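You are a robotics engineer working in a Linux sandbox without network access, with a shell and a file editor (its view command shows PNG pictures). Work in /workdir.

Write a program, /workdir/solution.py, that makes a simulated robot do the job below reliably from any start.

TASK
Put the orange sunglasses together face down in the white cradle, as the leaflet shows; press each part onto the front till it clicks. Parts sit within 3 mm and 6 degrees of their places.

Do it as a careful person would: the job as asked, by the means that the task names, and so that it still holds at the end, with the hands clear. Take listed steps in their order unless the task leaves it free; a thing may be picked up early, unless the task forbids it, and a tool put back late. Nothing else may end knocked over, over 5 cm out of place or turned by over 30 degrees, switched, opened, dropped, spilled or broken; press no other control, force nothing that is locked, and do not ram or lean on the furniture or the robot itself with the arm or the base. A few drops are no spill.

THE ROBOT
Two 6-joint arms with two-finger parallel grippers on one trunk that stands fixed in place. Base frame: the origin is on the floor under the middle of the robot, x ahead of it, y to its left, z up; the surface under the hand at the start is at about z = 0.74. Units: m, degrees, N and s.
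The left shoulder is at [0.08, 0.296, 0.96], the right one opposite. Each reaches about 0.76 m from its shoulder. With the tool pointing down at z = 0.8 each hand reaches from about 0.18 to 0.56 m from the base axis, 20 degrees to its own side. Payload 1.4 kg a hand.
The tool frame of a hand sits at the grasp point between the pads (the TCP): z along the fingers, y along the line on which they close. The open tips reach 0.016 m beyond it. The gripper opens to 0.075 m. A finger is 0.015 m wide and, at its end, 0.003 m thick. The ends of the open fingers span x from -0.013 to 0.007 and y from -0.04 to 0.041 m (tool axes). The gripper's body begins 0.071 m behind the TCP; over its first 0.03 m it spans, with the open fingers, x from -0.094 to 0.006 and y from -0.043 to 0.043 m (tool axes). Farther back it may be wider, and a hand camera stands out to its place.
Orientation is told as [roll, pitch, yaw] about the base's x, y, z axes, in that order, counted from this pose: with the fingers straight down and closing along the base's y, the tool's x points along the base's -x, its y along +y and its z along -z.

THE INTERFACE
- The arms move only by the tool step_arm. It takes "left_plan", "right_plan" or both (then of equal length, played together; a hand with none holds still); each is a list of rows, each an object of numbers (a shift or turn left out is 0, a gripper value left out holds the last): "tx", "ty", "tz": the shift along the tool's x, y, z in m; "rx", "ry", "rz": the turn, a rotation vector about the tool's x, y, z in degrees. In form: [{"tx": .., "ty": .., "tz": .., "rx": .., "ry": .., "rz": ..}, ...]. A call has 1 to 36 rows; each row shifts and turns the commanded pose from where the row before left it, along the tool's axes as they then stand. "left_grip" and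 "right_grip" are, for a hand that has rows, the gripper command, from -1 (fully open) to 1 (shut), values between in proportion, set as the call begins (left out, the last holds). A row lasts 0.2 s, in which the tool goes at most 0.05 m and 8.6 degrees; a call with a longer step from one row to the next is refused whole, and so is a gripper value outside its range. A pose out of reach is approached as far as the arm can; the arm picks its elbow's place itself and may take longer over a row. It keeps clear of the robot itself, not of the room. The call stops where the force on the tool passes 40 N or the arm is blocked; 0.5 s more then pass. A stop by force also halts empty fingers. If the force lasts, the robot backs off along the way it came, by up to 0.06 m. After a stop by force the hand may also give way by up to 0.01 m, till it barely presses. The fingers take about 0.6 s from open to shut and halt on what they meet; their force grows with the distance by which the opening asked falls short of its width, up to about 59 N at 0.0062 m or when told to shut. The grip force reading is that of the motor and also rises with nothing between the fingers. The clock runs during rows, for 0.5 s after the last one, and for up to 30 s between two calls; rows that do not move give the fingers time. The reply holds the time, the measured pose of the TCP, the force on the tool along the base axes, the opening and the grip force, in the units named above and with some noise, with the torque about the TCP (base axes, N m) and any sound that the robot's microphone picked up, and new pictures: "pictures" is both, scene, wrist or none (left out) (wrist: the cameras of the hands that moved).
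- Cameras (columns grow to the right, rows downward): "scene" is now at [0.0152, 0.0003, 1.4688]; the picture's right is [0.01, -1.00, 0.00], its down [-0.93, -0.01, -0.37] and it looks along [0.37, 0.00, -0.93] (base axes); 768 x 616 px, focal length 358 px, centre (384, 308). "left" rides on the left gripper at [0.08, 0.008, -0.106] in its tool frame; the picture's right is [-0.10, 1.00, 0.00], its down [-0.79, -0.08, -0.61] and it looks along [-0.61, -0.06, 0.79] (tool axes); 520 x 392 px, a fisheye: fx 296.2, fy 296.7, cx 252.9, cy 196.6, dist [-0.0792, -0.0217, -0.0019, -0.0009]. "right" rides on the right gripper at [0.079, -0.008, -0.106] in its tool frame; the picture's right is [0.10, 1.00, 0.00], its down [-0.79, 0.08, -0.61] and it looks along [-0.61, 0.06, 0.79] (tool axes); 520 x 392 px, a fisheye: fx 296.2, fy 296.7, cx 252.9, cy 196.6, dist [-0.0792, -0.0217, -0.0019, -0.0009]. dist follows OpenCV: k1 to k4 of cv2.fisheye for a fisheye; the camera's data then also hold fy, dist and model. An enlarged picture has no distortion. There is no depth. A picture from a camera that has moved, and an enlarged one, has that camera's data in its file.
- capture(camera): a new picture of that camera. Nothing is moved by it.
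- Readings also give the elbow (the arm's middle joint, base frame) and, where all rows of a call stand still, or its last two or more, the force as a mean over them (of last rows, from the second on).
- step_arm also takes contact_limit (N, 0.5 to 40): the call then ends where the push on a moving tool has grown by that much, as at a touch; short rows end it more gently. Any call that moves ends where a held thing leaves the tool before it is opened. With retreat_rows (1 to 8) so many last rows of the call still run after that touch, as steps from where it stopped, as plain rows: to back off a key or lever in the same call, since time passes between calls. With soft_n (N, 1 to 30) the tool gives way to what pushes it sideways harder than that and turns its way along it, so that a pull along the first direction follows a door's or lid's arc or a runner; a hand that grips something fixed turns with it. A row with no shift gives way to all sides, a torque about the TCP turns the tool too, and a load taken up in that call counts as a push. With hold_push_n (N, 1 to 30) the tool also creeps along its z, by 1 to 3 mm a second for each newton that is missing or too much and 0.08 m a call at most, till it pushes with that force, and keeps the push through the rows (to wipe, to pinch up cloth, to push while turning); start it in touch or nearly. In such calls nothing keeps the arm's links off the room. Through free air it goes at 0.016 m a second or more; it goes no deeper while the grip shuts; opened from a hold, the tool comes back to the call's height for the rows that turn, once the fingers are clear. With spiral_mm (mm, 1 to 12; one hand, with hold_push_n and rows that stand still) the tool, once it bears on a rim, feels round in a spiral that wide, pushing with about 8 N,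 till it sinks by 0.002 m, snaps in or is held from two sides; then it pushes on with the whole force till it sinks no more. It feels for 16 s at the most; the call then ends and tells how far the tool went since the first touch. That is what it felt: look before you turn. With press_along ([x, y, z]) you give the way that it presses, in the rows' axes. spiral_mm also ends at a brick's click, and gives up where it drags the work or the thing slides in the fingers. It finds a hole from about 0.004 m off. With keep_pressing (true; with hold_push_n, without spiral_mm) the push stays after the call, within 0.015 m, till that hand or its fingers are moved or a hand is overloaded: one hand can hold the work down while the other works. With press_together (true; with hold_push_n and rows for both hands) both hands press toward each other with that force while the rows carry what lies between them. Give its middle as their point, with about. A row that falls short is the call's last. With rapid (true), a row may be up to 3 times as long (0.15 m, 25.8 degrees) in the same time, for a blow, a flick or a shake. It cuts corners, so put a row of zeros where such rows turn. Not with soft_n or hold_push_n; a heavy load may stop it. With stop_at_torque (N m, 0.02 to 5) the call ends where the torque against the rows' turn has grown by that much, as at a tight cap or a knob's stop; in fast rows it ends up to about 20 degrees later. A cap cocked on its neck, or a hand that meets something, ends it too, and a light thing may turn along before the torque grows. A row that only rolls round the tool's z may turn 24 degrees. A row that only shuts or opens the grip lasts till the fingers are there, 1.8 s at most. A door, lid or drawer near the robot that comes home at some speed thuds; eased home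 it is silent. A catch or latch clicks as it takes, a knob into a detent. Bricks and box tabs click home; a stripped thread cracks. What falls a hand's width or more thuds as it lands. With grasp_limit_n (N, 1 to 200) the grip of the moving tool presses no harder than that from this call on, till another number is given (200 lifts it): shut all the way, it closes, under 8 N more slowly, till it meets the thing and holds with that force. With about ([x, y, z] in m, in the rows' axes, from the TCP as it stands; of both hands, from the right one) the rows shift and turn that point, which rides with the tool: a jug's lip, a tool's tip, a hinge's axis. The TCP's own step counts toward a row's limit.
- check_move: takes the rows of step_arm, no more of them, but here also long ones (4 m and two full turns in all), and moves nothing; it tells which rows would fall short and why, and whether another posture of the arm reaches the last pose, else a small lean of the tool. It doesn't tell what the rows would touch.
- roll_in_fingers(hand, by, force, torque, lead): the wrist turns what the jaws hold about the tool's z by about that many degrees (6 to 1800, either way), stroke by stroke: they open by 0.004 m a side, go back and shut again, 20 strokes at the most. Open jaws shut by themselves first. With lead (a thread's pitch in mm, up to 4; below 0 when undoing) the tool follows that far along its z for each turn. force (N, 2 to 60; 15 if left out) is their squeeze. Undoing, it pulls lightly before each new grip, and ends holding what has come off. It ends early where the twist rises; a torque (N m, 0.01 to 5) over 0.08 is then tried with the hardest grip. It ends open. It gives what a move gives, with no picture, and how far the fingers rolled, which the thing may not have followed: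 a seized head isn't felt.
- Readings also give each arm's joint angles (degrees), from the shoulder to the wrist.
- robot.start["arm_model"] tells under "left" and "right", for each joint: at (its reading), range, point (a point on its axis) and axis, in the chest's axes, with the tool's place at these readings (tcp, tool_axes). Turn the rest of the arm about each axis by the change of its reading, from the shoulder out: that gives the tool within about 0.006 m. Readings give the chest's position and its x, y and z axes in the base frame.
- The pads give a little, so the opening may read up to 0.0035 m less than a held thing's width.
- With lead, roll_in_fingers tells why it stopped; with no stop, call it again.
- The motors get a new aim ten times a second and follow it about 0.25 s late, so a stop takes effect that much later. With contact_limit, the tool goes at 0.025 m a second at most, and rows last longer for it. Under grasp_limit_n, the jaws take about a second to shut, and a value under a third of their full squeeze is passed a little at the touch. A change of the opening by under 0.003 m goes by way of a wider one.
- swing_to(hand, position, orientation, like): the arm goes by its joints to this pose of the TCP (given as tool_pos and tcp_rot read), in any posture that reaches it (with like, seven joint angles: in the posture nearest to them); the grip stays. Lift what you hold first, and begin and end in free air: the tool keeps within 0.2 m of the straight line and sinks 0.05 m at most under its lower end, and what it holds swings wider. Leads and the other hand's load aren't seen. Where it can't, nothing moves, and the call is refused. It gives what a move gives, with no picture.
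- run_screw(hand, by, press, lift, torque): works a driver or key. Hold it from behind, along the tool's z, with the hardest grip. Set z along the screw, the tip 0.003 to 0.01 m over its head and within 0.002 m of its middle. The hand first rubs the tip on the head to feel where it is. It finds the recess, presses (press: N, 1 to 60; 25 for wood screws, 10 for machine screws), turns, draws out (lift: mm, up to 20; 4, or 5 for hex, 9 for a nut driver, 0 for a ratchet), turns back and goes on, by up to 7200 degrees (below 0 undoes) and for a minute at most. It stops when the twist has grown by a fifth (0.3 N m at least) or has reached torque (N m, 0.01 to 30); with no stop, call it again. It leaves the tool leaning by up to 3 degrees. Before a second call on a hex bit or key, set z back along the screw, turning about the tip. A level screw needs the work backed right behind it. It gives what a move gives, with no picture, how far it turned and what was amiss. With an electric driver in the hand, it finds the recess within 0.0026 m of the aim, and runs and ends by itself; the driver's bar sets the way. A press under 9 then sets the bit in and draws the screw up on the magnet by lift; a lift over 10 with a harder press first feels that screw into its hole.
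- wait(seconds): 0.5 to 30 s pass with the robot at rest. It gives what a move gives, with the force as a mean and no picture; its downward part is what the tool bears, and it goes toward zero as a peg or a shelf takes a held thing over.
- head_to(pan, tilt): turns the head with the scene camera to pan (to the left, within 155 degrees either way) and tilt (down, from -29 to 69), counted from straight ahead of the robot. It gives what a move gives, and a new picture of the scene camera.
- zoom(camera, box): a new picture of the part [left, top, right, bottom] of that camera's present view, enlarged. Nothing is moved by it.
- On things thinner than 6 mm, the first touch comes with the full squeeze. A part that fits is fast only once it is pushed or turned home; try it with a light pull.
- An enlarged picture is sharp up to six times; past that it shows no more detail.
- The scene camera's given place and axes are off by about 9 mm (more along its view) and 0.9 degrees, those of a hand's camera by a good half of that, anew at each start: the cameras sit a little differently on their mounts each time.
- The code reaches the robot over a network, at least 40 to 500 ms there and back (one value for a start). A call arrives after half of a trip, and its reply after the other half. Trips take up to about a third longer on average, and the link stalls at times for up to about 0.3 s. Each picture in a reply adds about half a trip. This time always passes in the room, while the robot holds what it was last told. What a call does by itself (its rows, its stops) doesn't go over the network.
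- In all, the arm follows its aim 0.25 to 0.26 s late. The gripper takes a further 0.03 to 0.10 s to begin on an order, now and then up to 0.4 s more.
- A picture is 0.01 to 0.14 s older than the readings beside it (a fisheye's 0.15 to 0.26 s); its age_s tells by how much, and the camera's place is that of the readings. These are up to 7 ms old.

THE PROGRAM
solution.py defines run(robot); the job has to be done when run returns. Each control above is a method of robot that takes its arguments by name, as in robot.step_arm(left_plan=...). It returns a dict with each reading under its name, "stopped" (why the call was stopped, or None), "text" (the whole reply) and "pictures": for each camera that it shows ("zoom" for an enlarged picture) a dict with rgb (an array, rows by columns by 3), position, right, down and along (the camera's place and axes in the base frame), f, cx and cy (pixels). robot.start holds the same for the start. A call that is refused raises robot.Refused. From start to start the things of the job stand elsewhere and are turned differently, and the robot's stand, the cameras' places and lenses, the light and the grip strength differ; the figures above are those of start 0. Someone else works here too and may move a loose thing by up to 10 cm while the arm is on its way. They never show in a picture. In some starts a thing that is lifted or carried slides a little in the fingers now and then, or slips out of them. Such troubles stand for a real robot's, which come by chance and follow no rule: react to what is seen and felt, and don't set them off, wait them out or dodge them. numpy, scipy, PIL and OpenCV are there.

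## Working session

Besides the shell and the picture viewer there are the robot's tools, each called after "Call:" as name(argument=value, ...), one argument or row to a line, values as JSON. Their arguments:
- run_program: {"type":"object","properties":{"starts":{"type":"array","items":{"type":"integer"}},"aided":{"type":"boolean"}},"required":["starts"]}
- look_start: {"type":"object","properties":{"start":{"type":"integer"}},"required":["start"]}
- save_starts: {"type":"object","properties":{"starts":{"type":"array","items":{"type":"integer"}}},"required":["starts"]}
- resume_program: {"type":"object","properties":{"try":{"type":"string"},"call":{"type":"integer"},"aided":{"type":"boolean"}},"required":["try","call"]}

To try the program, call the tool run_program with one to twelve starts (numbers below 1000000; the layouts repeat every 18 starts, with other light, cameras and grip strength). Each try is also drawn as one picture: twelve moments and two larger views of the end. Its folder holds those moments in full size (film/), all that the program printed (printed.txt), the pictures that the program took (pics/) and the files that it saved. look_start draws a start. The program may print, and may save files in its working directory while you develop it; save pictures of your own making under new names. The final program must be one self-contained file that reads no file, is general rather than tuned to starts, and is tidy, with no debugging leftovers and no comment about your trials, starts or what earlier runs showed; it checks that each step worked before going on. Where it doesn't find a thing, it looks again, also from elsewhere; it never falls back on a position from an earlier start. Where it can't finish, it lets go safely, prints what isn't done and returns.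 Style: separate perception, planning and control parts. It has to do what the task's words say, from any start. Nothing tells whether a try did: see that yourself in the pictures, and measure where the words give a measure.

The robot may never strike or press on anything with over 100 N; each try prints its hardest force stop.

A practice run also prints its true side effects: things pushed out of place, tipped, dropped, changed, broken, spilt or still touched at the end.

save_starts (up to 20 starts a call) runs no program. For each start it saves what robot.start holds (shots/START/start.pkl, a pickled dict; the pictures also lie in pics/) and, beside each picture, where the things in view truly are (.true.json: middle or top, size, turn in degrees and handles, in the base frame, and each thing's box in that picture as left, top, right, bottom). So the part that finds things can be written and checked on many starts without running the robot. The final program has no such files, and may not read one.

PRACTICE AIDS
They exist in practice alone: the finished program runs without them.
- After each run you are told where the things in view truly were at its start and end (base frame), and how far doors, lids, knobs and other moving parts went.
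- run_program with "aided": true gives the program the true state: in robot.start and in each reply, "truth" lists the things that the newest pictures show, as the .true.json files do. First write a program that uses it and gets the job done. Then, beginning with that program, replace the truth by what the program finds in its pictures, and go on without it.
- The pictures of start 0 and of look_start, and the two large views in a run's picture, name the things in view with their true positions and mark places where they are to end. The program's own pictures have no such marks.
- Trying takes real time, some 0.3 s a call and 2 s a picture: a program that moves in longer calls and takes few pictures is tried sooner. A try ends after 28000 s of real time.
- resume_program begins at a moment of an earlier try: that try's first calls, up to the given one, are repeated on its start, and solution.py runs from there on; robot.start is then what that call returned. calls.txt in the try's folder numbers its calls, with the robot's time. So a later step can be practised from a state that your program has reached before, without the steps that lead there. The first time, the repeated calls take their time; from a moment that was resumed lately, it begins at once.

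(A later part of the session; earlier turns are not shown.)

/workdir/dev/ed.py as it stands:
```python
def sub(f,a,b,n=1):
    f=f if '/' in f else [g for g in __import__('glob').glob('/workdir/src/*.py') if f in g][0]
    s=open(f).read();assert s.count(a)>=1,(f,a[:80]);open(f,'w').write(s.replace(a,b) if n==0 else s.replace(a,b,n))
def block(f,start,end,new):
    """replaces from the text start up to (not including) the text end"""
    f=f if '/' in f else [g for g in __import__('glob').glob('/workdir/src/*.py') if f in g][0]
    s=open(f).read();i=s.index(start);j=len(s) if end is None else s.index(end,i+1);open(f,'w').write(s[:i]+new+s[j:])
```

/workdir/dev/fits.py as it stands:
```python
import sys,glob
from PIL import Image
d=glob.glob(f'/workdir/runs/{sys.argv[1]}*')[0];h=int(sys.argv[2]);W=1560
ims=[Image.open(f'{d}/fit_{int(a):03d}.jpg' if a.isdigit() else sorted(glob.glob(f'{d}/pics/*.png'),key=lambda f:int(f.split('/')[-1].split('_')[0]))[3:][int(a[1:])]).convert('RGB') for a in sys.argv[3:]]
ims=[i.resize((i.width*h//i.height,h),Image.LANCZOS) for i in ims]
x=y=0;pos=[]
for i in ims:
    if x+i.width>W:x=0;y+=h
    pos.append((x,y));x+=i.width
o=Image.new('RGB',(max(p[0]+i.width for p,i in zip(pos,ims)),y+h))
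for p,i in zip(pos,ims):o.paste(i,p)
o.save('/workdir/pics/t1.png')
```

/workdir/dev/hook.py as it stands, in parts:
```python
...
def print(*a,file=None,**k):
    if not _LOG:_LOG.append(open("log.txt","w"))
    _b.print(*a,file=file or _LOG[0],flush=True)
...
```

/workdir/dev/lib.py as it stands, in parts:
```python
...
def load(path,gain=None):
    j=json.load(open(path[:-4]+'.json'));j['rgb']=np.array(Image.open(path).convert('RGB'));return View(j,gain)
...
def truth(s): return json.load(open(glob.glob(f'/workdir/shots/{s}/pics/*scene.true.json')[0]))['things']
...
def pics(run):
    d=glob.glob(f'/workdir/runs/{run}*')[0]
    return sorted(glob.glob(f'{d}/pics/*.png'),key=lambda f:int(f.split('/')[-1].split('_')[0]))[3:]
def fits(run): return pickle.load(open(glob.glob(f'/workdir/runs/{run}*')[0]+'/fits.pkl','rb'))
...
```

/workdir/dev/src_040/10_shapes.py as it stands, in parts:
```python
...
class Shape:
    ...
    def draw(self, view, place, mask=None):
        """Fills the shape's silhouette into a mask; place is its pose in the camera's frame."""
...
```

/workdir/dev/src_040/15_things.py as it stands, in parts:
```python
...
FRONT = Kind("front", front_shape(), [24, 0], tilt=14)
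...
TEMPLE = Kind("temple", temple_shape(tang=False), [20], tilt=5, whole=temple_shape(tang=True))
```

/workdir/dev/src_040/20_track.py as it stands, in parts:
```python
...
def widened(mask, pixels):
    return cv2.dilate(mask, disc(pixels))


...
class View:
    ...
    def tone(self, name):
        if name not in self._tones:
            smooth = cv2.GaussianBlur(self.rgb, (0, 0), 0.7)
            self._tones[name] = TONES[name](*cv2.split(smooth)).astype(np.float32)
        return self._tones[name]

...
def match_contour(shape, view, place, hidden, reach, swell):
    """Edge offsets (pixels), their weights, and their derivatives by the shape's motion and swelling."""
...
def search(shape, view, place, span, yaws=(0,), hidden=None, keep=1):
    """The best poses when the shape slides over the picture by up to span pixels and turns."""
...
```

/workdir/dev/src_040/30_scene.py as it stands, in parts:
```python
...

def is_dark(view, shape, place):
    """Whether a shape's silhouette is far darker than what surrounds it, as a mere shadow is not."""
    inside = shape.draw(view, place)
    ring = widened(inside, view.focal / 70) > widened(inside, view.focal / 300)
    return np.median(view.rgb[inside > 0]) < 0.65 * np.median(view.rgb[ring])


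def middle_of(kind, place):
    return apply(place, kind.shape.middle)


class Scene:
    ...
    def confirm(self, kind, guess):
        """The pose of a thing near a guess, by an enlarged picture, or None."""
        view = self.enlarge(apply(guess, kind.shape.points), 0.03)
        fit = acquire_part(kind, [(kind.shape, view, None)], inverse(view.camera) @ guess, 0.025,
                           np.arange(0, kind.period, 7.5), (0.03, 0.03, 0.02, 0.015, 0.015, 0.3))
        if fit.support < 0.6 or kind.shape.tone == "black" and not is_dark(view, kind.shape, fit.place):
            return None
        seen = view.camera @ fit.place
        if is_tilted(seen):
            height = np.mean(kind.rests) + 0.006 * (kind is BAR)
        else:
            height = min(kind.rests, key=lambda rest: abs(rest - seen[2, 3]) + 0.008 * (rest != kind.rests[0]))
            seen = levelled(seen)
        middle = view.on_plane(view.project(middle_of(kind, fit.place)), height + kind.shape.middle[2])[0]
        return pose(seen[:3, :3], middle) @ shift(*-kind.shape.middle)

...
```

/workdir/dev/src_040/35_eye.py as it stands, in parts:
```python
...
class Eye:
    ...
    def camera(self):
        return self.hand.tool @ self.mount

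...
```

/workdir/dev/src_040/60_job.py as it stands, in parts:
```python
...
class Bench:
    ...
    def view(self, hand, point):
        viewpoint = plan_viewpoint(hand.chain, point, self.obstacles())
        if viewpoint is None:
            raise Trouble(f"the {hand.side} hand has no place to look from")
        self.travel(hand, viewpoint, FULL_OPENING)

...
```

```bash
cd /workdir; cat > dev/t26.py <<'E'
exec(open('/workdir/dev/lib.py').read())
import re
rows=[]
for d in sorted(glob.glob('/workdir/runs/0[34]*_start*')):
    run=os.path.basename(d)
    if not os.path.exists(d+'/fits.pkl'): continue
    try: F=fits(run)
    except Exception: continue
    P=pics(run)
    for i,f in enumerate(F):
        if f['tones']!=['orange'] or f['support']<0.6 or f['hidden'][0] is not None or f['tags'][0]=='000': continue
        if abs(f['slack'][0]-0.03)>1e-9: continue
        try: v=load(P[int(f['tags'][0][1:])],f['gain'][0])
        except Exception as e: continue
        z=(v.camera@f['place'])
        best=[]
        for k in (FRONT,TEMPLE):
            off,tr,_=match_contour(k.shape,v,f['place'],None,2,0)
            best.append(((np.abs(off)<1.3)&(tr>0)).mean() if len(off) else 0)
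        k=(FRONT,TEMPLE)[int(np.argmax(best))]
        ins=k.shape.draw(v,f['place'])
        rows.append((round(float(np.median(v.tone('orange')[ins>0])),2),run,i,k.name,round(f['support'],2),np.round(z[:3,3],3).tolist()))
rows.sort()
for r in rows[:40]: print(r)
print(len(rows),np.percentile([r[0] for r in rows],[5,25,50,75,95]))
E
time python3 dev/t26.py
```

```text
(0.14, '040_start1005', 223, 'temple', np.float64(0.61), [0.173, 0.526, 0.768])
(0.15, '040_start1005', 217, 'temple', np.float64(0.64), [0.178, 0.492, 0.747])
(0.15, '040_start1005', 218, 'temple', np.float64(0.7), [0.174, 0.528, 0.762])
(0.15, '040_start1005', 219, 'temple', np.float64(0.78), [0.174, 0.524, 0.763])
(0.15, '040_start1005', 220, 'temple', np.float64(0.81), [0.173, 0.532, 0.767])
(0.15, '040_start1005', 224, 'temple', np.float64(0.62), [0.173, 0.535, 0.767])
(0.15, '040_start1005', 225, 'temple', np.float64(0.87), [0.176, 0.507, 0.754])
(0.15, '040_start1005', 226, 'temple', np.float64(0.88), [0.173, 0.54, 0.767])
(0.37, '040_start1057', 2, 'temple', np.float64(0.87), [0.484, -0.254, 0.769])
(0.39, '035_start70', 3, 'temple', np.float64(0.89), [0.35, -0.06, 0.761])
(0.39, '035_start70', 239, 'temple', np.float64(0.9), [0.349, -0.06, 0.763])
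(0.39, '036_start85', 1, 'temple', np.float64(0.91), [0.492, -0.255, 0.765])
(0.39, '036_start85', 4, 'temple', np.float64(0.86), [0.497, -0.254, 0.765])
(0.39, '036_start85', 12, 'temple', np.float64(0.88), [0.491, -0.256, 0.766])
(0.39, '040_start1057', 247, 'temple', np.float64(0.88), [0.484, -0.254, 0.769])
(0.4, '036_start85', 14, 'temple', np.float64(0.92), [0.493, -0.255, 0.763])
(0.41, '030_start31', 235, 'temple', np.float64(0.83), [0.473, -0.234, 0.768])
(0.41, '030_start34', 3, 'temple', np.float64(0.86), [0.335, -0.054, 0.767])
(0.41, '030_start34', 204, 'temple', np.float64(0.86), [0.335, -0.054, 0.768])
(0.41, '036_start84', 6, 'temple', np.float64(0.93), [0.361, -0.141, 0.77])
(0.42, '036_start84', 2, 'temple', np.float64(0.91), [0.357, -0.146, 0.773])
(0.42, '036_start84', 8, 'temple', np.float64(0.96), [0.357, -0.147, 0.768])
(0.42, '036_start84', 9, 'temple', np.float64(0.88), [0.359, -0.147, 0.774])
(0.42, '036_start85', 6, 'temple', np.float64(0.91), [0.488, -0.256, 0.764])
(0.42, '040_start84', 2, 'temple', np.float64(0.92), [0.358, -0.147, 0.772])
(0.42, '040_start84', 243, 'temple', np.float64(0.91), [0.357, -0.147, 0.773])
(0.43, '030_start31', 184, 'temple', np.float64(0.86), [0.487, -0.239, 0.759])
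(0.44, '030_start31', 2, 'temple', np.float64(0.86), [0.487, -0.239, 0.759])
(0.44, '031_start52', 2, 'temple', np.float64(0.89), [0.344, -0.058, 0.76])
(0.44, '035_start63', 1, 'temple', np.float64(0.92), [0.314, -0.171, 0.76])
(0.44, '035_start63', 212, 'temple', np.float64(0.92), [0.314, -0.171, 0.76])
(0.44, '036_start87', 6, 'temple', np.float64(0.83), [0.511, -0.128, 0.76])
(0.45, '035_start64', 2, 'temple', np.float64(0.91), [0.636, -0.164, 0.758])
(0.45, '036_start84', 3, 'temple', np.float64(0.89), [0.357, -0.153, 0.772])
(0.45, '036_start84', 5, 'temple', np.float64(0.91), [0.365, -0.2, 0.771])
(0.46, '031_start36', 1, 'temple', np.float64(0.91), [0.499, -0.175, 0.765])
(0.46, '031_start36', 2, 'temple', np.float64(0.89), [0.493, -0.234, 0.766])
(0.46, '031_start36', 247, 'temple', np.float64(0.91), [0.499, -0.175, 0.766])
(0.46, '031_start36', 287, 'temple', np.float64(0.9), [0.493, -0.234, 0.766])
(0.46, '036_start85', 3, 'temple', np.float64(0.92), [0.508, -0.196, 0.765])
237 [0.39 0.48 0.56 0.66 0.86]
real	0m25.858s
user	0m22.242s
sys	0m3.533s
```

```bash
cd /workdir; python3 - <<'E'
exec(open('/workdir/dev/ed.py').read())
block('30_scene','def is_dark(','def middle_of','''def has_colour(view, shape, place):
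    """Whether a shape's silhouette is as orange or as black as it should be, which wood and shadows are not."""
    inside = shape.draw(view, place)
    if shape.tone == "orange":
        return np.median(view.tone("orange")[inside > 0]) > 0.27
    ring = widened(inside, view.focal / 70) > widened(inside, view.focal / 300)
    return shape.tone != "black" or np.median(view.rgb[inside > 0]) < 0.65 * np.median(view.rgb[ring])


''')
sub('30_scene','kind.shape.tone == "black" and not is_dark(view, kind.shape, fit.place)','not has_colour(view, kind.shape, fit.place)')
E
sed -n '/left temple/,$p' runs/040_start1057/log.txt | cut -c1-200
```

```text
[267 f248 p115] == left temple right lean 35 heading 0 cost 24 False
[269 f252 p116] rehearse 0.91 [ 1.4  0.8 -1.8  0.9 -1.1 -0.8] 1.0 0.94
[271 f258 p117] locate 0.87 257 (496.8,-194.8,758.2 yaw -107.9 tilt 7.4)
[271 f258 p117] seen [-19.6   2.1 -76.6   1.3   7.4   3. ]
[274 f260 p118] locate 0.77 228 (487.7,-192.2,764.4 yaw -105.3 tilt 5.7)
[274 f260 p118] seen [  2.1   4.3 -74.3   2.2  -1.8   1.9]
[276 f262 p119] locate 0.95 226 (488.4,-192.9,764.3 yaw -104.2 tilt 5.3)
[276 f262 p119] seen [ 4.1  1.6 -0.5  1.   0.1  0.3]
[278 f264 p120] locate 0.97 235 (488.9,-193.1,764.3 yaw -102.4 tilt 4.8)
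[278 f264 p120] seen [ 1.2  0.7 -1.3  1.1 -0.4  1.4]
[281 f265 p121] load 0.96 0.9 0.0035 [ 0.4  0.  -0.9 -0.  -0.1  0.1] [ 0.4  0.5 -1.9 -0.5 -0.1  0.1]
[283 f266 p122] load 0.98 0.1 0.0035 [-0.2  0.   0.  -0.   0.1  0.1] [ 0.1  0.5 -1.8 -0.5  0.1  0.2]
[286 f274 p124] look [ 3.6 -1.  15.6  0.1 -1.  -1. ] 0.98 [ 0.9  0.4 -0.9 -0.2 -0.1 -0.2] 0.99 0.96 [-0.5 -0.7  0.3] 2.5 
[288 f278 p125] look [ 0.5  1.1 15.4  0.2 -0.2  0.2] 0.96 [ 0.3  0.2 -0.1 -0.1  0.1 -0. ] 0.97 0.96 [-0.7 -0.7  0.3] 3.9 
[289 f278 p125] land 7.7 [-0.6, 0.2, 12.0]
[290 f279 p126] load 0.87 5.0 0.0035 [ 1.8  0.  -5.4 -0.  -0.9  0.1] [ 1.9  0.4 -7.2 -0.5 -0.8  0.3]
[291 f283 p127] look [ 0.1  8.8  9.4  1.9 -0.7  0.1] 0.98 [ 0.4 -0.6 -1.6 -0.3  0.1  0.2] 0.99 0.96 [-0.6 -0.8  0.3] 12.0 TOUCH
[291 f283 p127] gauged -0.4
[293 f284 p128] load 0.97 0.1 0.0035 [ 0.   0.  -0.1 -0.  -0.   0.1] [ 1.9  0.9 -7.8 -0.5 -0.8  0.3]
[295 f288 p129] look [-0.9 -2.5 16.1  0.   0.2 -0.3] 0.98 [ 0.3  1.7  1.2  0.1  0.1 -0. ] 1.0 0.97 [-0.5 -0.6  0.5] 1.5 
[297 f292 p130] look [ 1.3 -0.2 10.  -0.2 -0.1 -0.1] 0.98 [ 0.3  0.8  0.6  0.   0.1 -0. ] 1.0 0.97 [-0.5 -0.6  0.5] 1.6 
[299 f296 p131] look [ 0.8  1.5 12.1  0.3 -0.2  0.3] 0.98 [-0.6 -0.3  0.3 -0.1  0.   0. ] 1.0 0.96 [-0.5 -0.6  0.5] 1.6 
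[301 f300 p132] look [ 0.2 -0.8  8.9 -0.2  0.2 -0.3] 0.98 [-1.4  0.6  1.   0.1  0.1  0.1] 1.0 0.97 [-0.5 -0.6  0.5] -0.7 
[303 f304 p133] look [-0.3 -0.1 11.7 -0.1 -0.2 -0.3] 0.99 [ 0.6 -0.4 -0.6 -0.1 -0.1 -0. ] 1.0 0.97 [-0.5 -0.6  0.5] 1.1 
[304 f304 p133] down 1.7 [-0.4, 0.5, 1.2] clicks 0 elbow 65.1
[305 f308 p134] look [ 0.9  2.5  4.   0.1 -0.3 -0.1] 0.98 [ 0.5 -0.5 -0.3  0.1  0.   0.3] 1.0 0.97 [-0.5 -1.1  1. ] 1.2 TOUCH
[306 f308 p134] press 2.2 [0.4, 1.2, 1.3] 0
[307 f308 p134] press 4.4 [-0.3, -0.5, 4.8] 0
[308 f308 p134] press 7.5 [-0.5, -1.4, 8.4] 0
[309 f308 p134] press 9.9 [-2.5, 1.1, 14.9] 0
[310 f308 p134] press 13.2 [-2.9, -0.1, 16.1] 0
[311 f308 p134] press 16.2 [-7.9, -5.0, 19.4] 0
[312 f312 p135] look [-1.3  3.7  0.4  2.3  1.  -0.1] 0.71 [ 0.9  1.1 -1.7 -1.  -1.6 -0.3] 0.92 0.75 [0.1 1.8 2.9] 19.4 TOUCH
[317 f318 p136] locate 0.79 233 (459.3,62.7,771.7 yaw -87.3 tilt 2.8)
[317 f318 p136] seen [-10.4  -6.2 -82.8  -0.9  -0.7   2.3]
[321 f320 p137] locate 0.87 256 (469.4,63.8,771.9 yaw -87.0 tilt 3.1)
[321 f320 p137] seen [  4.7  -1.4 -90.5  -0.3   0.9   0.6]
[323 f322 p138] locate 0.83 213 (459.2,61.8,771.7 yaw -87.1 tilt 3.2)
[323 f322 p138] seen [-9.2  2.8  4.1 -0.2 -0.1  0.2]
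[325 f324 p139] locate 0.83 212 (458.8,61.8,771.5 yaw -87.1 tilt 3.2)
[325 f324 p139] seen [-0.3  0.8 -1.   0.4  0.2  0. ]
[327 f324 p139] press 2.2 [-0.6, 2.2, 8.5] 1
[333 f330 p141] locate 0.96 282 (463.4,63.1,777.7 yaw -89.1 tilt 0.5)
[333 f330 p141] home 1.3
[336 f335 p143] found ['(487.7,-258.0,760.7 yaw -116.6 tilt 3.9)']
[336 f335 p143] == right temple right lean 15 heading 0 cost 10 False
[338 f339 p144] rehearse 0.89 [ 2.1 -0.3  0.8 -0.1  0.5 -0.3] 0.9 0.87
[340 f345 p145] locate 0.83 246 (485.9,-253.3,758.5 yaw -114.6 tilt 5.5)
[340 f345 p145] seen [ -4.    0.1 -80.6   1.5   2.3   1.6]
[344 f347 p146] locate 0.84 247 (486.1,-254.0,757.6 yaw -111.9 tilt 5.9)
[344 f347 p146] seen [  0.4   1.9 -85.1   0.6   0.5   2.5]
[346 f349 p147] locate 0.75 214 (485.8,-254.3,757.5 yaw -110.4 tilt 6.0)
[346 f349 p147] seen [-1.2  2.2 -0.6  1.   0.2  1.1]
[348 f351 p148] locate 0.76 218 (486.2,-254.2,757.4 yaw -107.9 tilt 6.6)
[348 f351 p148] seen [-0.7  0.4 -1.6  0.8  0.7  2.6]
[351 f352 p149] load 0.98 0.3 0.0041 [-0.2  0.  -0.  -0.   0.4  0.1] [-0.2  0.8 -1.2  0.7  0.4  0.1]
[353 f353 p150] load 0.96 0.1 0.0041 [ 0.   0.   0.  -0.   0.   0.1] [-0.1  0.8 -1.2  0.7  0.4  0.2]
[356 f361 p152] look [-3.4  2.9 14.6  0.   0.  -0.6] 0.96 [ 0.2 -1.1 -0.1  0.2  0.1  0.1] 0.92 0.99 [-0.2 -1.2  0. ] 2.6 
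[358 f365 p153] look [ 0.   0.8 15.7  0.2 -0.1 -0.1] 0.96 [ 0.2 -0.2 -0.   0.1  0.1  0. ] 0.93 1.0 [-0.3 -1.2 -0.1] 1.6 
[359 f365 p153] land 1.2 [1.6, 0.8, 9.5]
[360 f365 p153] land 3.2 [2.3, 1.7, 12.0]
[361 f366 p154] load 0.88 0.1 0.0041 [ 0.1  0.   0.  -0.  -0.1  0.1] [-0.1  0.8 -1.2  0.7  0.3  0.3]
[362 f370 p155] look [ 0.8 -0.2  7.3  0.1 -0.2  0. ] 0.98 [-0.2 -1.2 -1.2  0.  -0.1  0.1] 0.97 0.99 [-0.3 -1.2 -0. ] 12.0 TOUCH
[362 f370 p155] gauged 1.7
[364 f371 p156] load 0.85 0.1 0.0041 [-0.1  0.   0.  -0.   0.1  0.1] [-0.1 -0.3  0.6  0.7  0.4  0.3]
[366 f375 p157] look [-3.  -3.1 16.5  0.1 -0.2  0.3] 0.87 [ 1.3  1.5  1.  -0.1 -0.  -0.2] 0.91 0.86 [-0.2 -1.   0.1] 1.1 
[368 f379 p158] look [ 0.   0.2 12.6  0.   0.2 -0.2] 0.89 [ 0.9  0.6  0.2  0.   0.  -0. ] 0.9 0.88 [-0.3 -0.9 -0. ] 1.2 
[369 f379 p158] down -0.3 [0.1, -0.2, 2.8] clicks 0 elbow 69.9
[370 f383 p159] look [-1.   1.3  2.1  0.   0.4  0.6] 0.89 [ 0.2  0.1  0.1  0.1  0.1 -0.1] 0.9 0.97 [-0.3 -1.2 -0.6] 2.8 
[371 f383 p159] press 0.0 [0.9, 0.8, 5.5] 0
[372 f383 p159] press 3.0 [-1.6, -1.7, 9.8] 0
[373 f383 p159] press 6.0 [1.6, 1.4, 15.9] 0
[374 f383 p159] press 9.1 [-0.6, -0.1, 19.8] 0
[375 f383 p159] press 12.1 [-1.8, -0.1, 25.2] 0
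[376 f387 p160] look [-1.   1.4 -1.6  0.6  0.7  0.8] 0.93 [ 1.1 -1.  -3.8 -0.2 -0.1  0.1] 0.92 0.98 [-0.4 -1.1 -0.6] 25.2 TOUCH
[381 f393 p161] locate 0.69 204 (464.7,-70.1,769.9 yaw -89.6 tilt 0.5)
[381 f393 p161] seen [ -3.8  -2.7 -88.4  -0.5   0.3   0.2]
[384 f395 p162] locate 0.78 230 (465.2,-71.7,769.3 yaw -89.9 tilt 0.1)
[384 f395 p162] seen [  1.1   2.  -84.9   0.5  -0.3  -0.2]
[386 f397 p163] locate 0.79 229 (464.3,-72.0,769.2 yaw -90.1 tilt 0.1)
[386 f397 p163] seen [-1.7  2.6 -2.8 -0.3  0.1 -0.2]
[388 f399 p164] locate 0.88 235 (472.2,-71.8,769.2 yaw -90.9 tilt 0.4)
[388 f399 p164] seen [ 9.3 -0.9 -2.6 -0.5 -0.1 -0.8]
[390 f401 p165] locate 0.69 204 (464.3,-71.6,769.2 yaw -90.6 tilt 0.2)
[390 f401 p165] seen [-9.3  0.6  0.9  0.4 -0.3  0.1]
[392 f401 p165] press 2.2 [3.0, 2.3, 7.2] 0
[393 f401 p165] press 5.3 [-0.9, 0.2, 11.3] 0
[394 f401 p165] press 8.4 [0.2, 0.3, 16.7] 0
[395 f401 p165] press 11.2 [-4.5, -3.6, 20.7] 0
[396 f401 p165] press 14.5 [-1.6, -0.2, 25.4] 0
[401 f407 p166] locate 0.85 250 (468.4,-69.8,775.1 yaw -89.6 tilt 3.4)
[401 f407 p166] seen [ -9.2  -3.1 -84.3   0.2   3.3   0.2]
[404 f409 p167] locate 0.84 247 (462.5,-71.5,773.5 yaw -89.7 tilt 0.1)
[404 f409 p167] seen [  3.8   1.5 -85.5   0.1  -3.5  -0.1]
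[406 f411 p168] locate 0.77 228 (461.4,-72.0,773.4 yaw -89.4 tilt 0.1)
[406 f411 p168] seen [-2.7  3.  -2.9 -0.3 -0.2  0.2]
[408 f413 p169] locate 0.77 215 (461.0,-72.8,773.4 yaw -89.4 tilt 0.2)
[408 f413 p169] seen [ 0.4 -1.2  0.3 -0.  -0.1  0.1]
[410 f413 p169] press 3.5 [3.2, 1.0, 7.9] 0
[411 f413 p169] press 6.2 [1.7, 0.8, 12.8] 0
[412 f413 p169] press 9.4 [1.0, 0.2, 19.4] 0
[413 f413 p169] press 12.7 [0.3, -0.6, 22.1] 0
[414 f413 p169] press 15.8 [-2.7, -1.2, 25.9] 0
[420 f419 p171] locate 0.84 248 (465.4,-72.3,777.8 yaw -89.1 tilt 0.2)
[420 f419 p171] home 1.5
[422 f423 p172] check [-0.1 -0.9 -0.1] True
```

```bash
cd /workdir; python3 dev/fits.py 040_start1057 500 258 264 279 345 351 366 && echo ok
```

```text
ok
```

View /workdir/pics/t1.png

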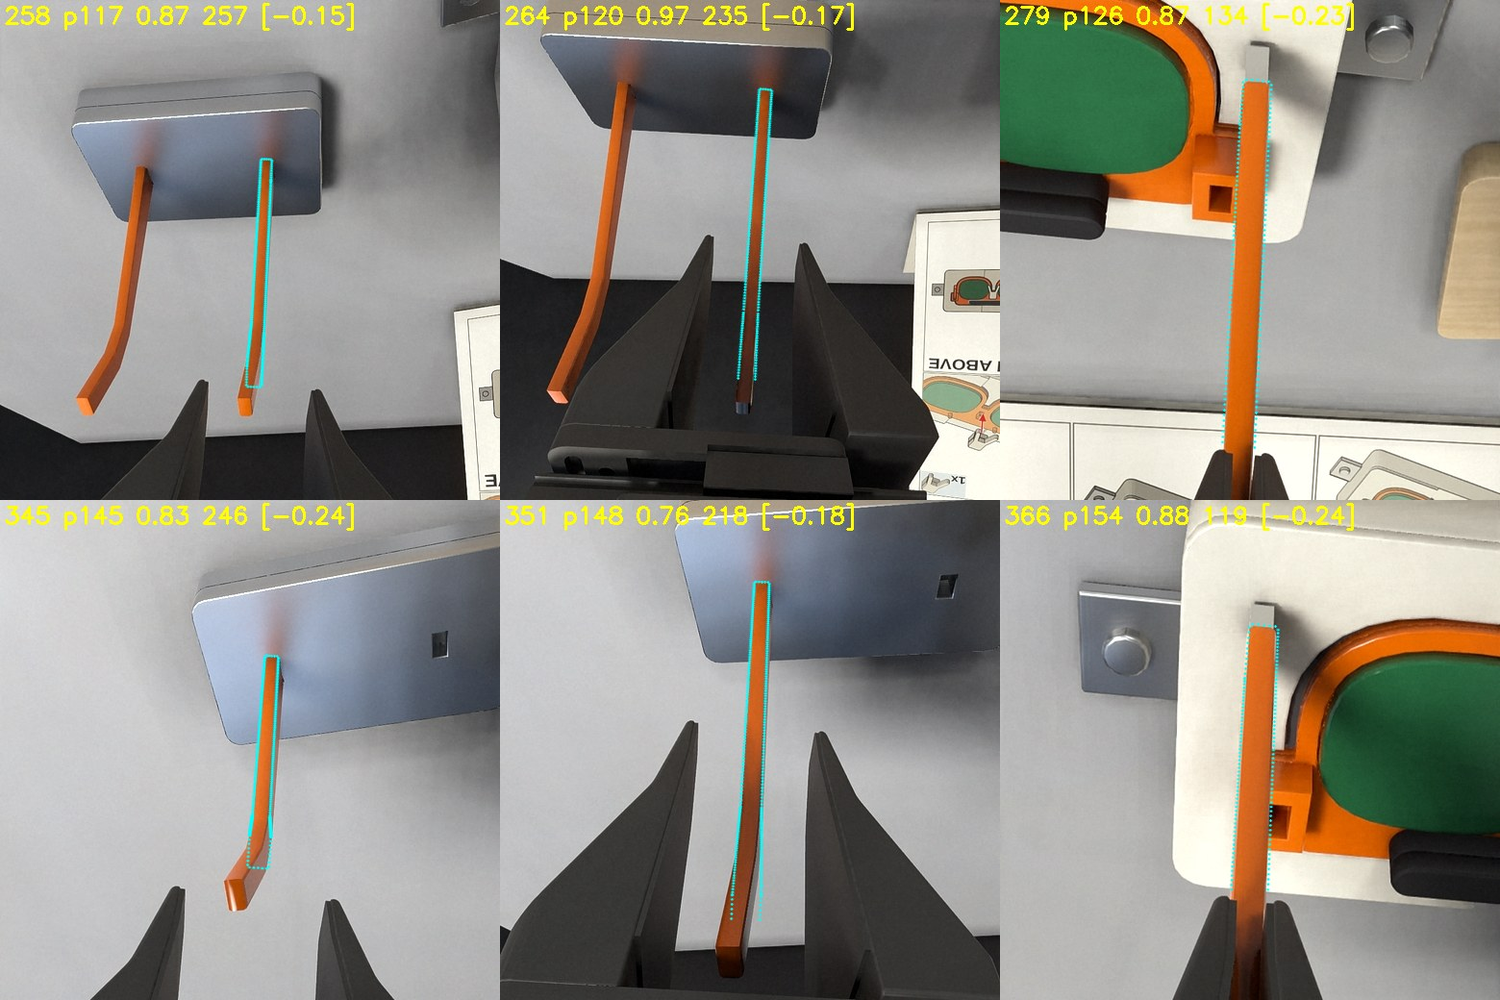

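```bash
cd /workdir; python3 - <<'E'
exec(open('/workdir/dev/lib.py').read())
for t in truth(1057):
    if 'temple' in t['name'] or 'cradle' in t['name']: print(t['name'],t['centre'],t['yaw'],t.get('tilt'))
E
grep -n "found\|cradle" runs/040_start1057/log.txt | cut -c1-200; python3 dev/fits.py 040_start1057 380 243 244 245 246 247 248 331 332 333 334 335 && echo ok
```

```text
temple arm [0.492, -0.185, 0.82] -100.0 0
temple arm [0.481, -0.244, 0.82] -100.0 0
temple holder [0.495, -0.216, 0.75] -100.0 0
1:[6 f2 p3] cradle (453.6,-6.4,762.0 yaw -89.6 tilt 0.0) (654.8,113.6,740.0 yaw -85.0 tilt 0.0)
3:[17 f8 p9] cradle (453.6,-6.4,761.9 yaw -89.7 tilt 0.3) [ 0.2  0.   0.2  1.1  1.8 -1.7 -1.5 -1.4]
5:[29 f14 p15] cradle (453.7,-6.3,762.7 yaw -89.7 tilt 0.8) [ 0.4 -0.1 -0.3 -1.4  1.6  0.4 -8.8 -7.7]
6:[33 f15 p17] found ['(510.1,203.5,764.0 yaw -78.9 tilt 0.0)']
28:[70 f44 p35] found ['(353.5,186.7,764.0 yaw -126.5 tilt 0.0)', '(299.4,113.7,764.0 yaw 53.7 tilt 0.0)']
47:[109 f81 p50] found ['(299.4,113.7,764.0 yaw 53.7 tilt 0.0)']
66:[148 f118 p65] found ['(345.1,-64.6,740.0 yaw -48.4 tilt 0.0)']
107:[208 f196 p92] found ['(664.3,-312.9,740.0 yaw 28.4 tilt 0.0)']
140:[267 f248 p115] found ['(490.8,-256.6,760.0 yaw -103.0 tilt 0.0)', '(498.7,-195.9,760.0 yaw -110.6 tilt 0.0)']
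185:[336 f335 p143] found ['(487.7,-258.0,760.7 yaw -116.6 tilt 3.9)']
ok
```

View /workdir/pics/t1.png

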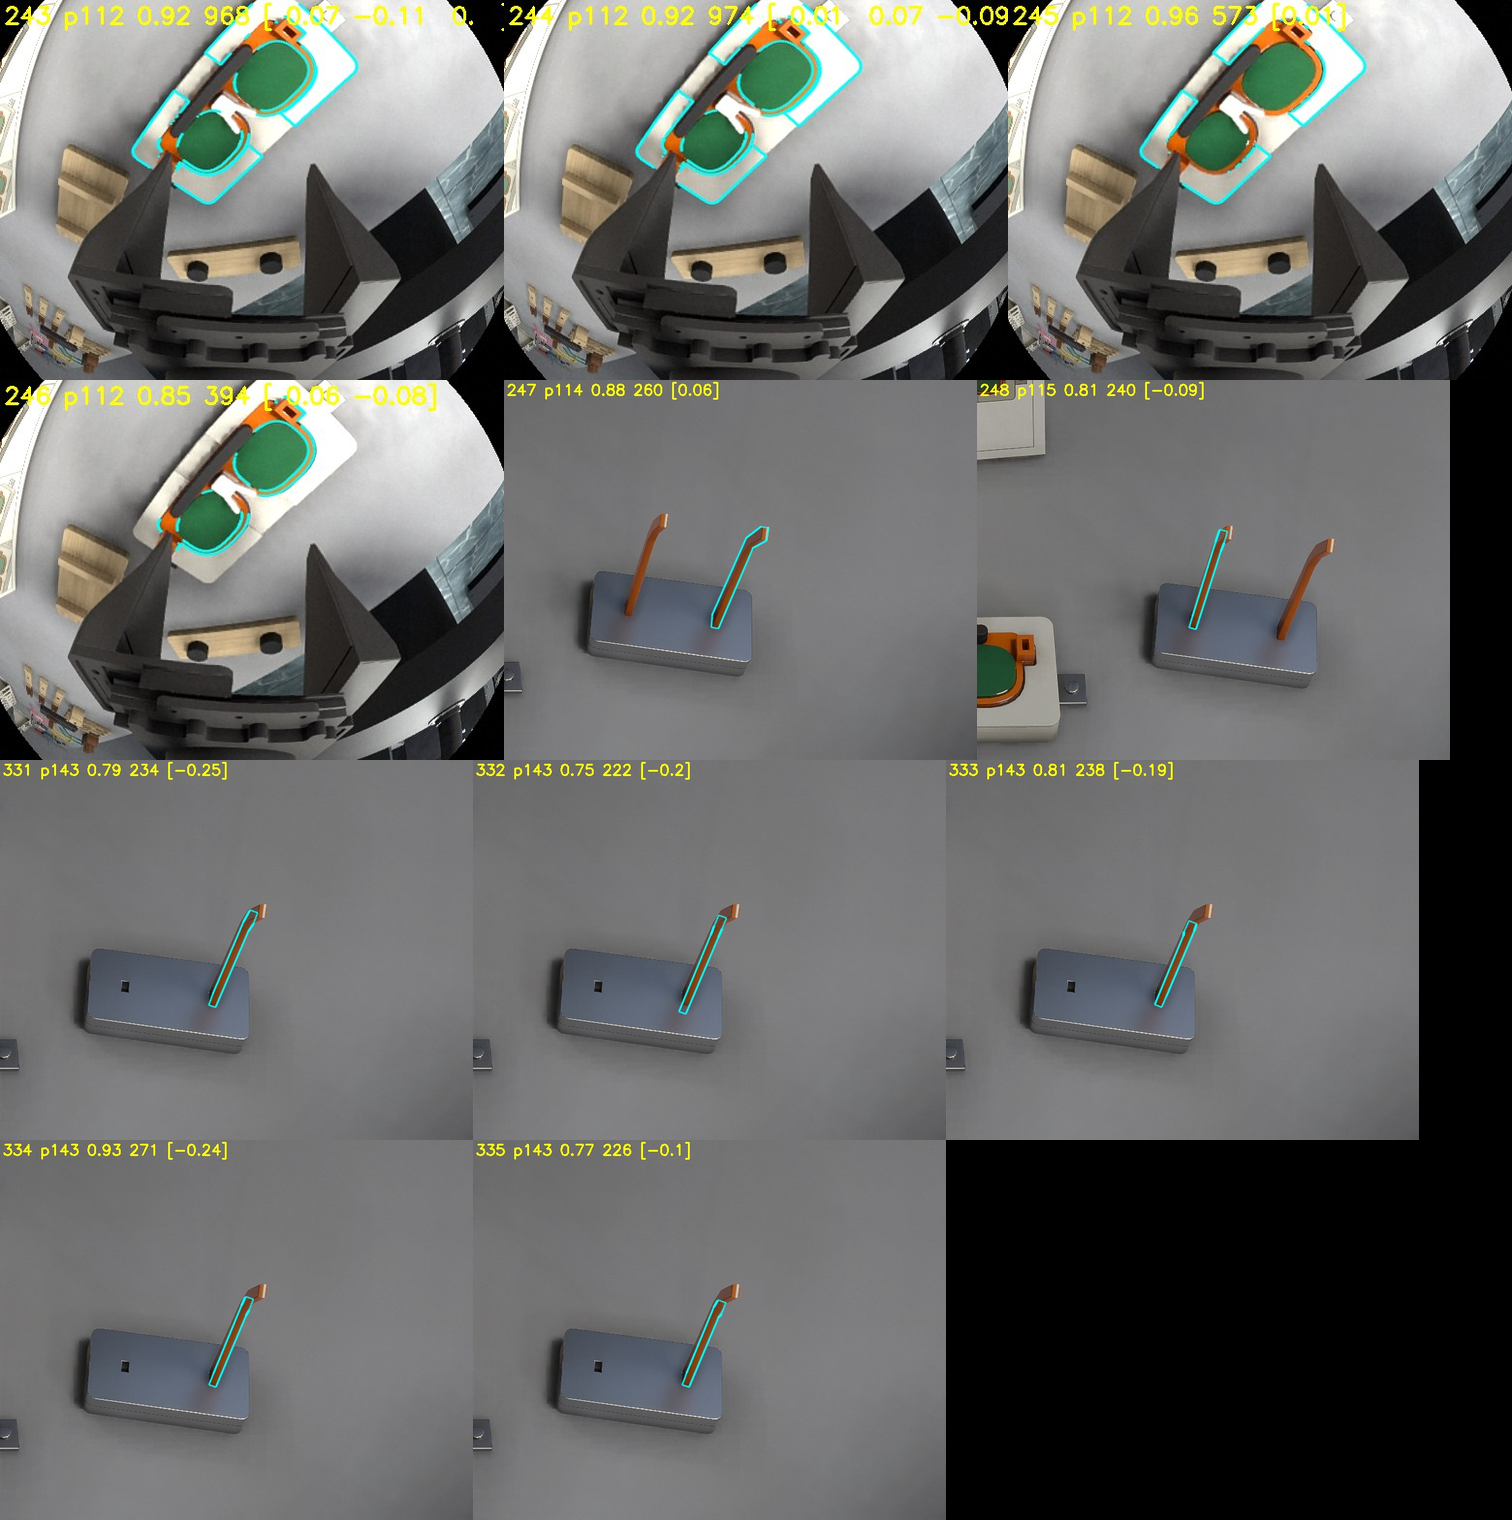

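```bash
cd /workdir; cat > dev/t27.py <<'E'
exec(open('/workdir/dev/lib.py').read())
import re
Y={}
for s in range(1000,1060):
    try:
        for t in truth(s):
            if t['name']=='temple holder': Y.setdefault(s%18,[]).append(t['yaw'])
    except Exception: pass
print({k:v for k,v in sorted(Y.items())})
for d in sorted(glob.glob('/workdir/runs/0[34]*_start*')):
    run=os.path.basename(d);n=int(run.split('start')[1])
    if not os.path.exists(d+'/log.txt'): continue
    L=open(d+'/log.txt').read().split('\n')
    for i,l in enumerate(L):
        if '== ' in l and 'temple' in l:
            out=[]
            for m in L[i+1:]:
                if ' load ' in m or 'TROUBLE' in m: break
                g=re.search(r'locate ([\d.]+) \d+ \(.*,([\d.]+) yaw ([-\d.]+) tilt ([\d.]+)',m)
                if g: out.append(f"{g[1]}/{float(g[3])-np.mean(Y[n%18]):+.0f}/{float(g[4]):.0f}/z{float(g[2])-760:+.0f}")
            g=[m for m in L[i+1:i+30] if 'gauged' in m]
            print(run,l.split()[1],l.split('lean')[1].split()[0],' '.join(out),g[0].split()[-1] if g else '')
E
python3 dev/t27.py
```

```text
{0: [-94.0, -94.0, -94.0], 1: [-82.0, -82.0, -82.0], 2: [-97.0], 3: [-59.0, -59.0, -59.0], 4: [-84.0, -84.0, -84.0], 5: [-60.0, -60.0, -60.0], 6: [-79.0, -79.0, -79.0], 7: [-79.0, -79.0, -79.0], 8: [-82.0, -82.0, -82.0], 9: [-96.0, -96.0, -96.0], 10: [-84.0], 11: [-108.0, -108.0, -108.0, -108.0], 12: [-86.0, -86.0, -86.0, -86.0], 13: [-100.0, -100.0, -100.0, -100.0], 14: [-99.0, -99.0, -99.0, -99.0], 15: [-72.0, -73.0, -72.0, -73.0], 16: [-53.0, -53.0, -53.0], 17: [-117.0, -117.0, -117.0]}
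030_start31 f184 35 0.75/-9/0/z-1 0.72/-8/0/z-1 0.79/-7/0/z-1 -1.8
030_start31 f235 15 1.0/-4/6/z-1 0.91/-4/6/z-1 0.99/-4/6/z-1 0.99/-4/6/z-2 1.2
030_start32 f190 25 1.0/+0/1/z+3 1.0/+0/1/z+3 1.0/+0/1/z+3 -0.8
030_start32 f229 30 0.94/-0/0/z-3 1.0/+1/0/z-3 1.0/+1/0/z-4 1.0/+1/0/z-4 -3.2
030_start34 f204 10 0.84/-1/0/z+0 0.87/-1/0/z+2 0.97/-0/0/z+2 0.92/-0/0/z+2 -3.8
030_start34 f241 20 0.86/+0/0/z-1 0.88/-0/0/z-0 0.97/-0/0/z-1 -1.9
031_start35 f194 30 1.0/-1/0/z+2 1.0/-1/0/z+2 0.97/-1/0/z+2 0.7
031_start35 f241 10 0.86/+0/4/z-0 0.71/+2/1/z-0 0.71/+1/1/z-0 -1.5
031_start36 f248 50 0.99/-2/0/z+0 1.0/-1/0/z+0 1.0/-0/0/z-0 -1.9
031_start36 f287 20 0.9/+0/1/z-1 0.91/+0/1/z-0 0.99/+1/1/z-1 -4.4
031_start39 f196 55 0.99/+0/1/z+0 1.0/+0/1/z-0 0.99/+1/1/z-0 1.0/+1/1/z-1 -0.5
031_start39 f280 25 1.0/+0/0/z-2 0.97/+0/0/z-2 0.92/+1/0/z-2 0.98/+1/0/z-2 -0.4
031_start43 f215 55 1.0/-1/0/z-1 1.0/-0/0/z-2 0.96/+0/0/z-2 0.95/+0/0/z-2 -0.4
031_start43 f305 30 1.0/+0/0/z-0 0.99/+0/0/z-0 1.0/+0/0/z-0 -1.3
035_start56 f248 35 0.61/-8/0/z-2 0.65/-6/0/z-2 0.91/-6/0/z-2 -1.6
035_start56 f309 15 1.0/-0/0/z-1 0.99/+0/0/z-1 0.99/-0/0/z-2 -1.5
035_start59 f217 40 0.99/+0/0/z-2 1.0/+0/0/z-2 0.98/+1/0/z-3 -1.4
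035_start59 f266 15 0.89/+1/0/z+0 0.82/+1/0/z-0 0.73/+2/0/z-1 0.75/+2/0/z-2 -4.4
035_start60 f277 20 0.8/-2/0/z+2 0.77/-1/0/z+3 0.85/-0/0/z+2 0.91/-0/0/z+2 -1.2
035_start60 f337 35 1.0/+0/0/z-2 0.99/+1/0/z-2 1.0/+1/0/z-2 0.96/+2/0/z-3 -0.1
035_start62 f229 30 1.0/-2/0/z-1 0.98/-1/0/z-1 0.99/-1/0/z-1 -2.6
035_start62 f278 10 0.92/-2/1/z+0 0.98/-0/1/z+1 0.89/+0/1/z-0 0.96/+0/0/z-1 -4.7
035_start63 f213 30 0.96/+0/1/z-4 1.0/-0/1/z-5 0.93/-0/1/z-5 0.93/-0/1/z-6 0.93/-0/1/z-6 -1.1
035_start63 f262 10 0.85/+0/1/z+2 0.84/+0/0/z+3 0.88/+1/0/z+2 -5.4
035_start70 f239 10 0.76/-2/1/z+1 0.8/-2/1/z+3 0.94/-1/1/z+4 0.97/-1/1/z+3 2.8
035_start70 f307 20 0.91/+0/0/z-0 0.88/+0/1/z-0 0.92/+0/1/z-1 1.0/+0/0/z-1 -7.4
036_start73 f265 10 0.91/+0/0/z-1 0.76/+1/0/z-1 0.82/+1/0/z-1 -1.8
036_start73 f324 10 0.95/+0/0/z-0 0.81/+1/0/z-0 0.88/+1/0/z-0 0.9/+0/0/z-1 -1.6
036_start76 f215 45 0.96/-1/1/z+4 0.94/+0/1/z+4 1.0/-0/1/z+4 -2.1
036_start76 f268 20 1.0/+0/0/z-0 0.99/+0/0/z+0 0.97/+1/0/z-0 -2.7
036_start82 f248 40 1.0/-1/0/z-2 0.98/+0/0/z-3 1.0/+0/0/z-3 -1.3
036_start82 f309 20 1.0/-0/0/z-0 0.99/+1/0/z+1 0.94/+1/0/z+1 0.98/+1/0/z+0 -3.1
036_start83 f324 35 0.79/+6/1/z+1 0.97/+2/1/z+1 1.0/+1/1/z+1 1.6
036_start83 f369 20 0.94/+1/0/z+0 0.86/+2/1/z+1 0.98/+2/0/z+1 -10.1
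036_start83 f655 20 0.03/+63/8/z-0 0.02/+63/8/z+0 
036_start83 f664 20 0.03/+62/9/z+1 0.03/+62/9/z+2 
036_start83 f673 20 0.03/+63/9/z+1 0.03/+63/9/z+2 
036_start83 f682 20 0.04/+103/0/z-0 
036_start83 f689 15 0.05/+103/0/z-0 
036_start83 f696 30 0.04/+100/7/z+1 0.04/+100/7/z+1 
036_start83 f705 30 0.04/+100/7/z+1 0.05/+100/7/z+1 
036_start86 f197 25 1.0/+0/1/z+2 1.0/+0/1/z+3 0.98/+0/1/z+3 -0.5
036_start86 f242 30 0.85/-5/0/z-2 0.98/-2/0/z-2 0.98/-1/0/z-2 0.0
040_start1005 f228 40 1.0/+0/0/z-2 0.99/+1/0/z-3 1.0/+1/0/z-4 0.94/+1/0/z-4 -0.5
040_start1005 f303 10 0.88/+1/0/z+0 0.78/+1/0/z+0 0.66/+1/0/z+0 0.73/+1/0/z-0 -1.3
040_start1057 f248 35 0.87/-8/7/z-2 0.77/-5/6/z+4 0.95/-4/5/z+4 0.97/-2/5/z+4 -0.4
040_start1057 f335 15 0.83/-15/6/z-2 0.84/-12/6/z-2 0.75/-10/6/z-2 0.76/-8/7/z-3 1.7
040_start83 f229 35 0.75/+6/1/z+0 0.73/+4/1/z+0 0.98/+2/1/z+0 0.98/+0/0/z+0 1.0/-0/0/z-0 1.7
040_start83 f286 20 1.0/+0/1/z+0 0.87/+0/1/z+1 1.0/+0/1/z+0 1.0/-0/1/z-0 -1.9
040_start84 f244 30 1.0/-0/0/z-0 1.0/+0/0/z-1 1.0/+0/0/z-1 -2.1
040_start84 f297 10 0.89/+0/0/z-0 0.78/+1/0/z-0 0.8/+1/0/z-0 -2.0
040_start87 f204 40 1.0/+0/0/z-2 1.0/+0/0/z-4 1.0/+0/0/z-4 1.0/+0/0/z-4 -0.5
040_start87 f300 10 0.97/+0/0/z-0 0.84/+0/0/z-1 0.93/-0/0/z-1 0.95/-0/0/z-1 -0.6
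```

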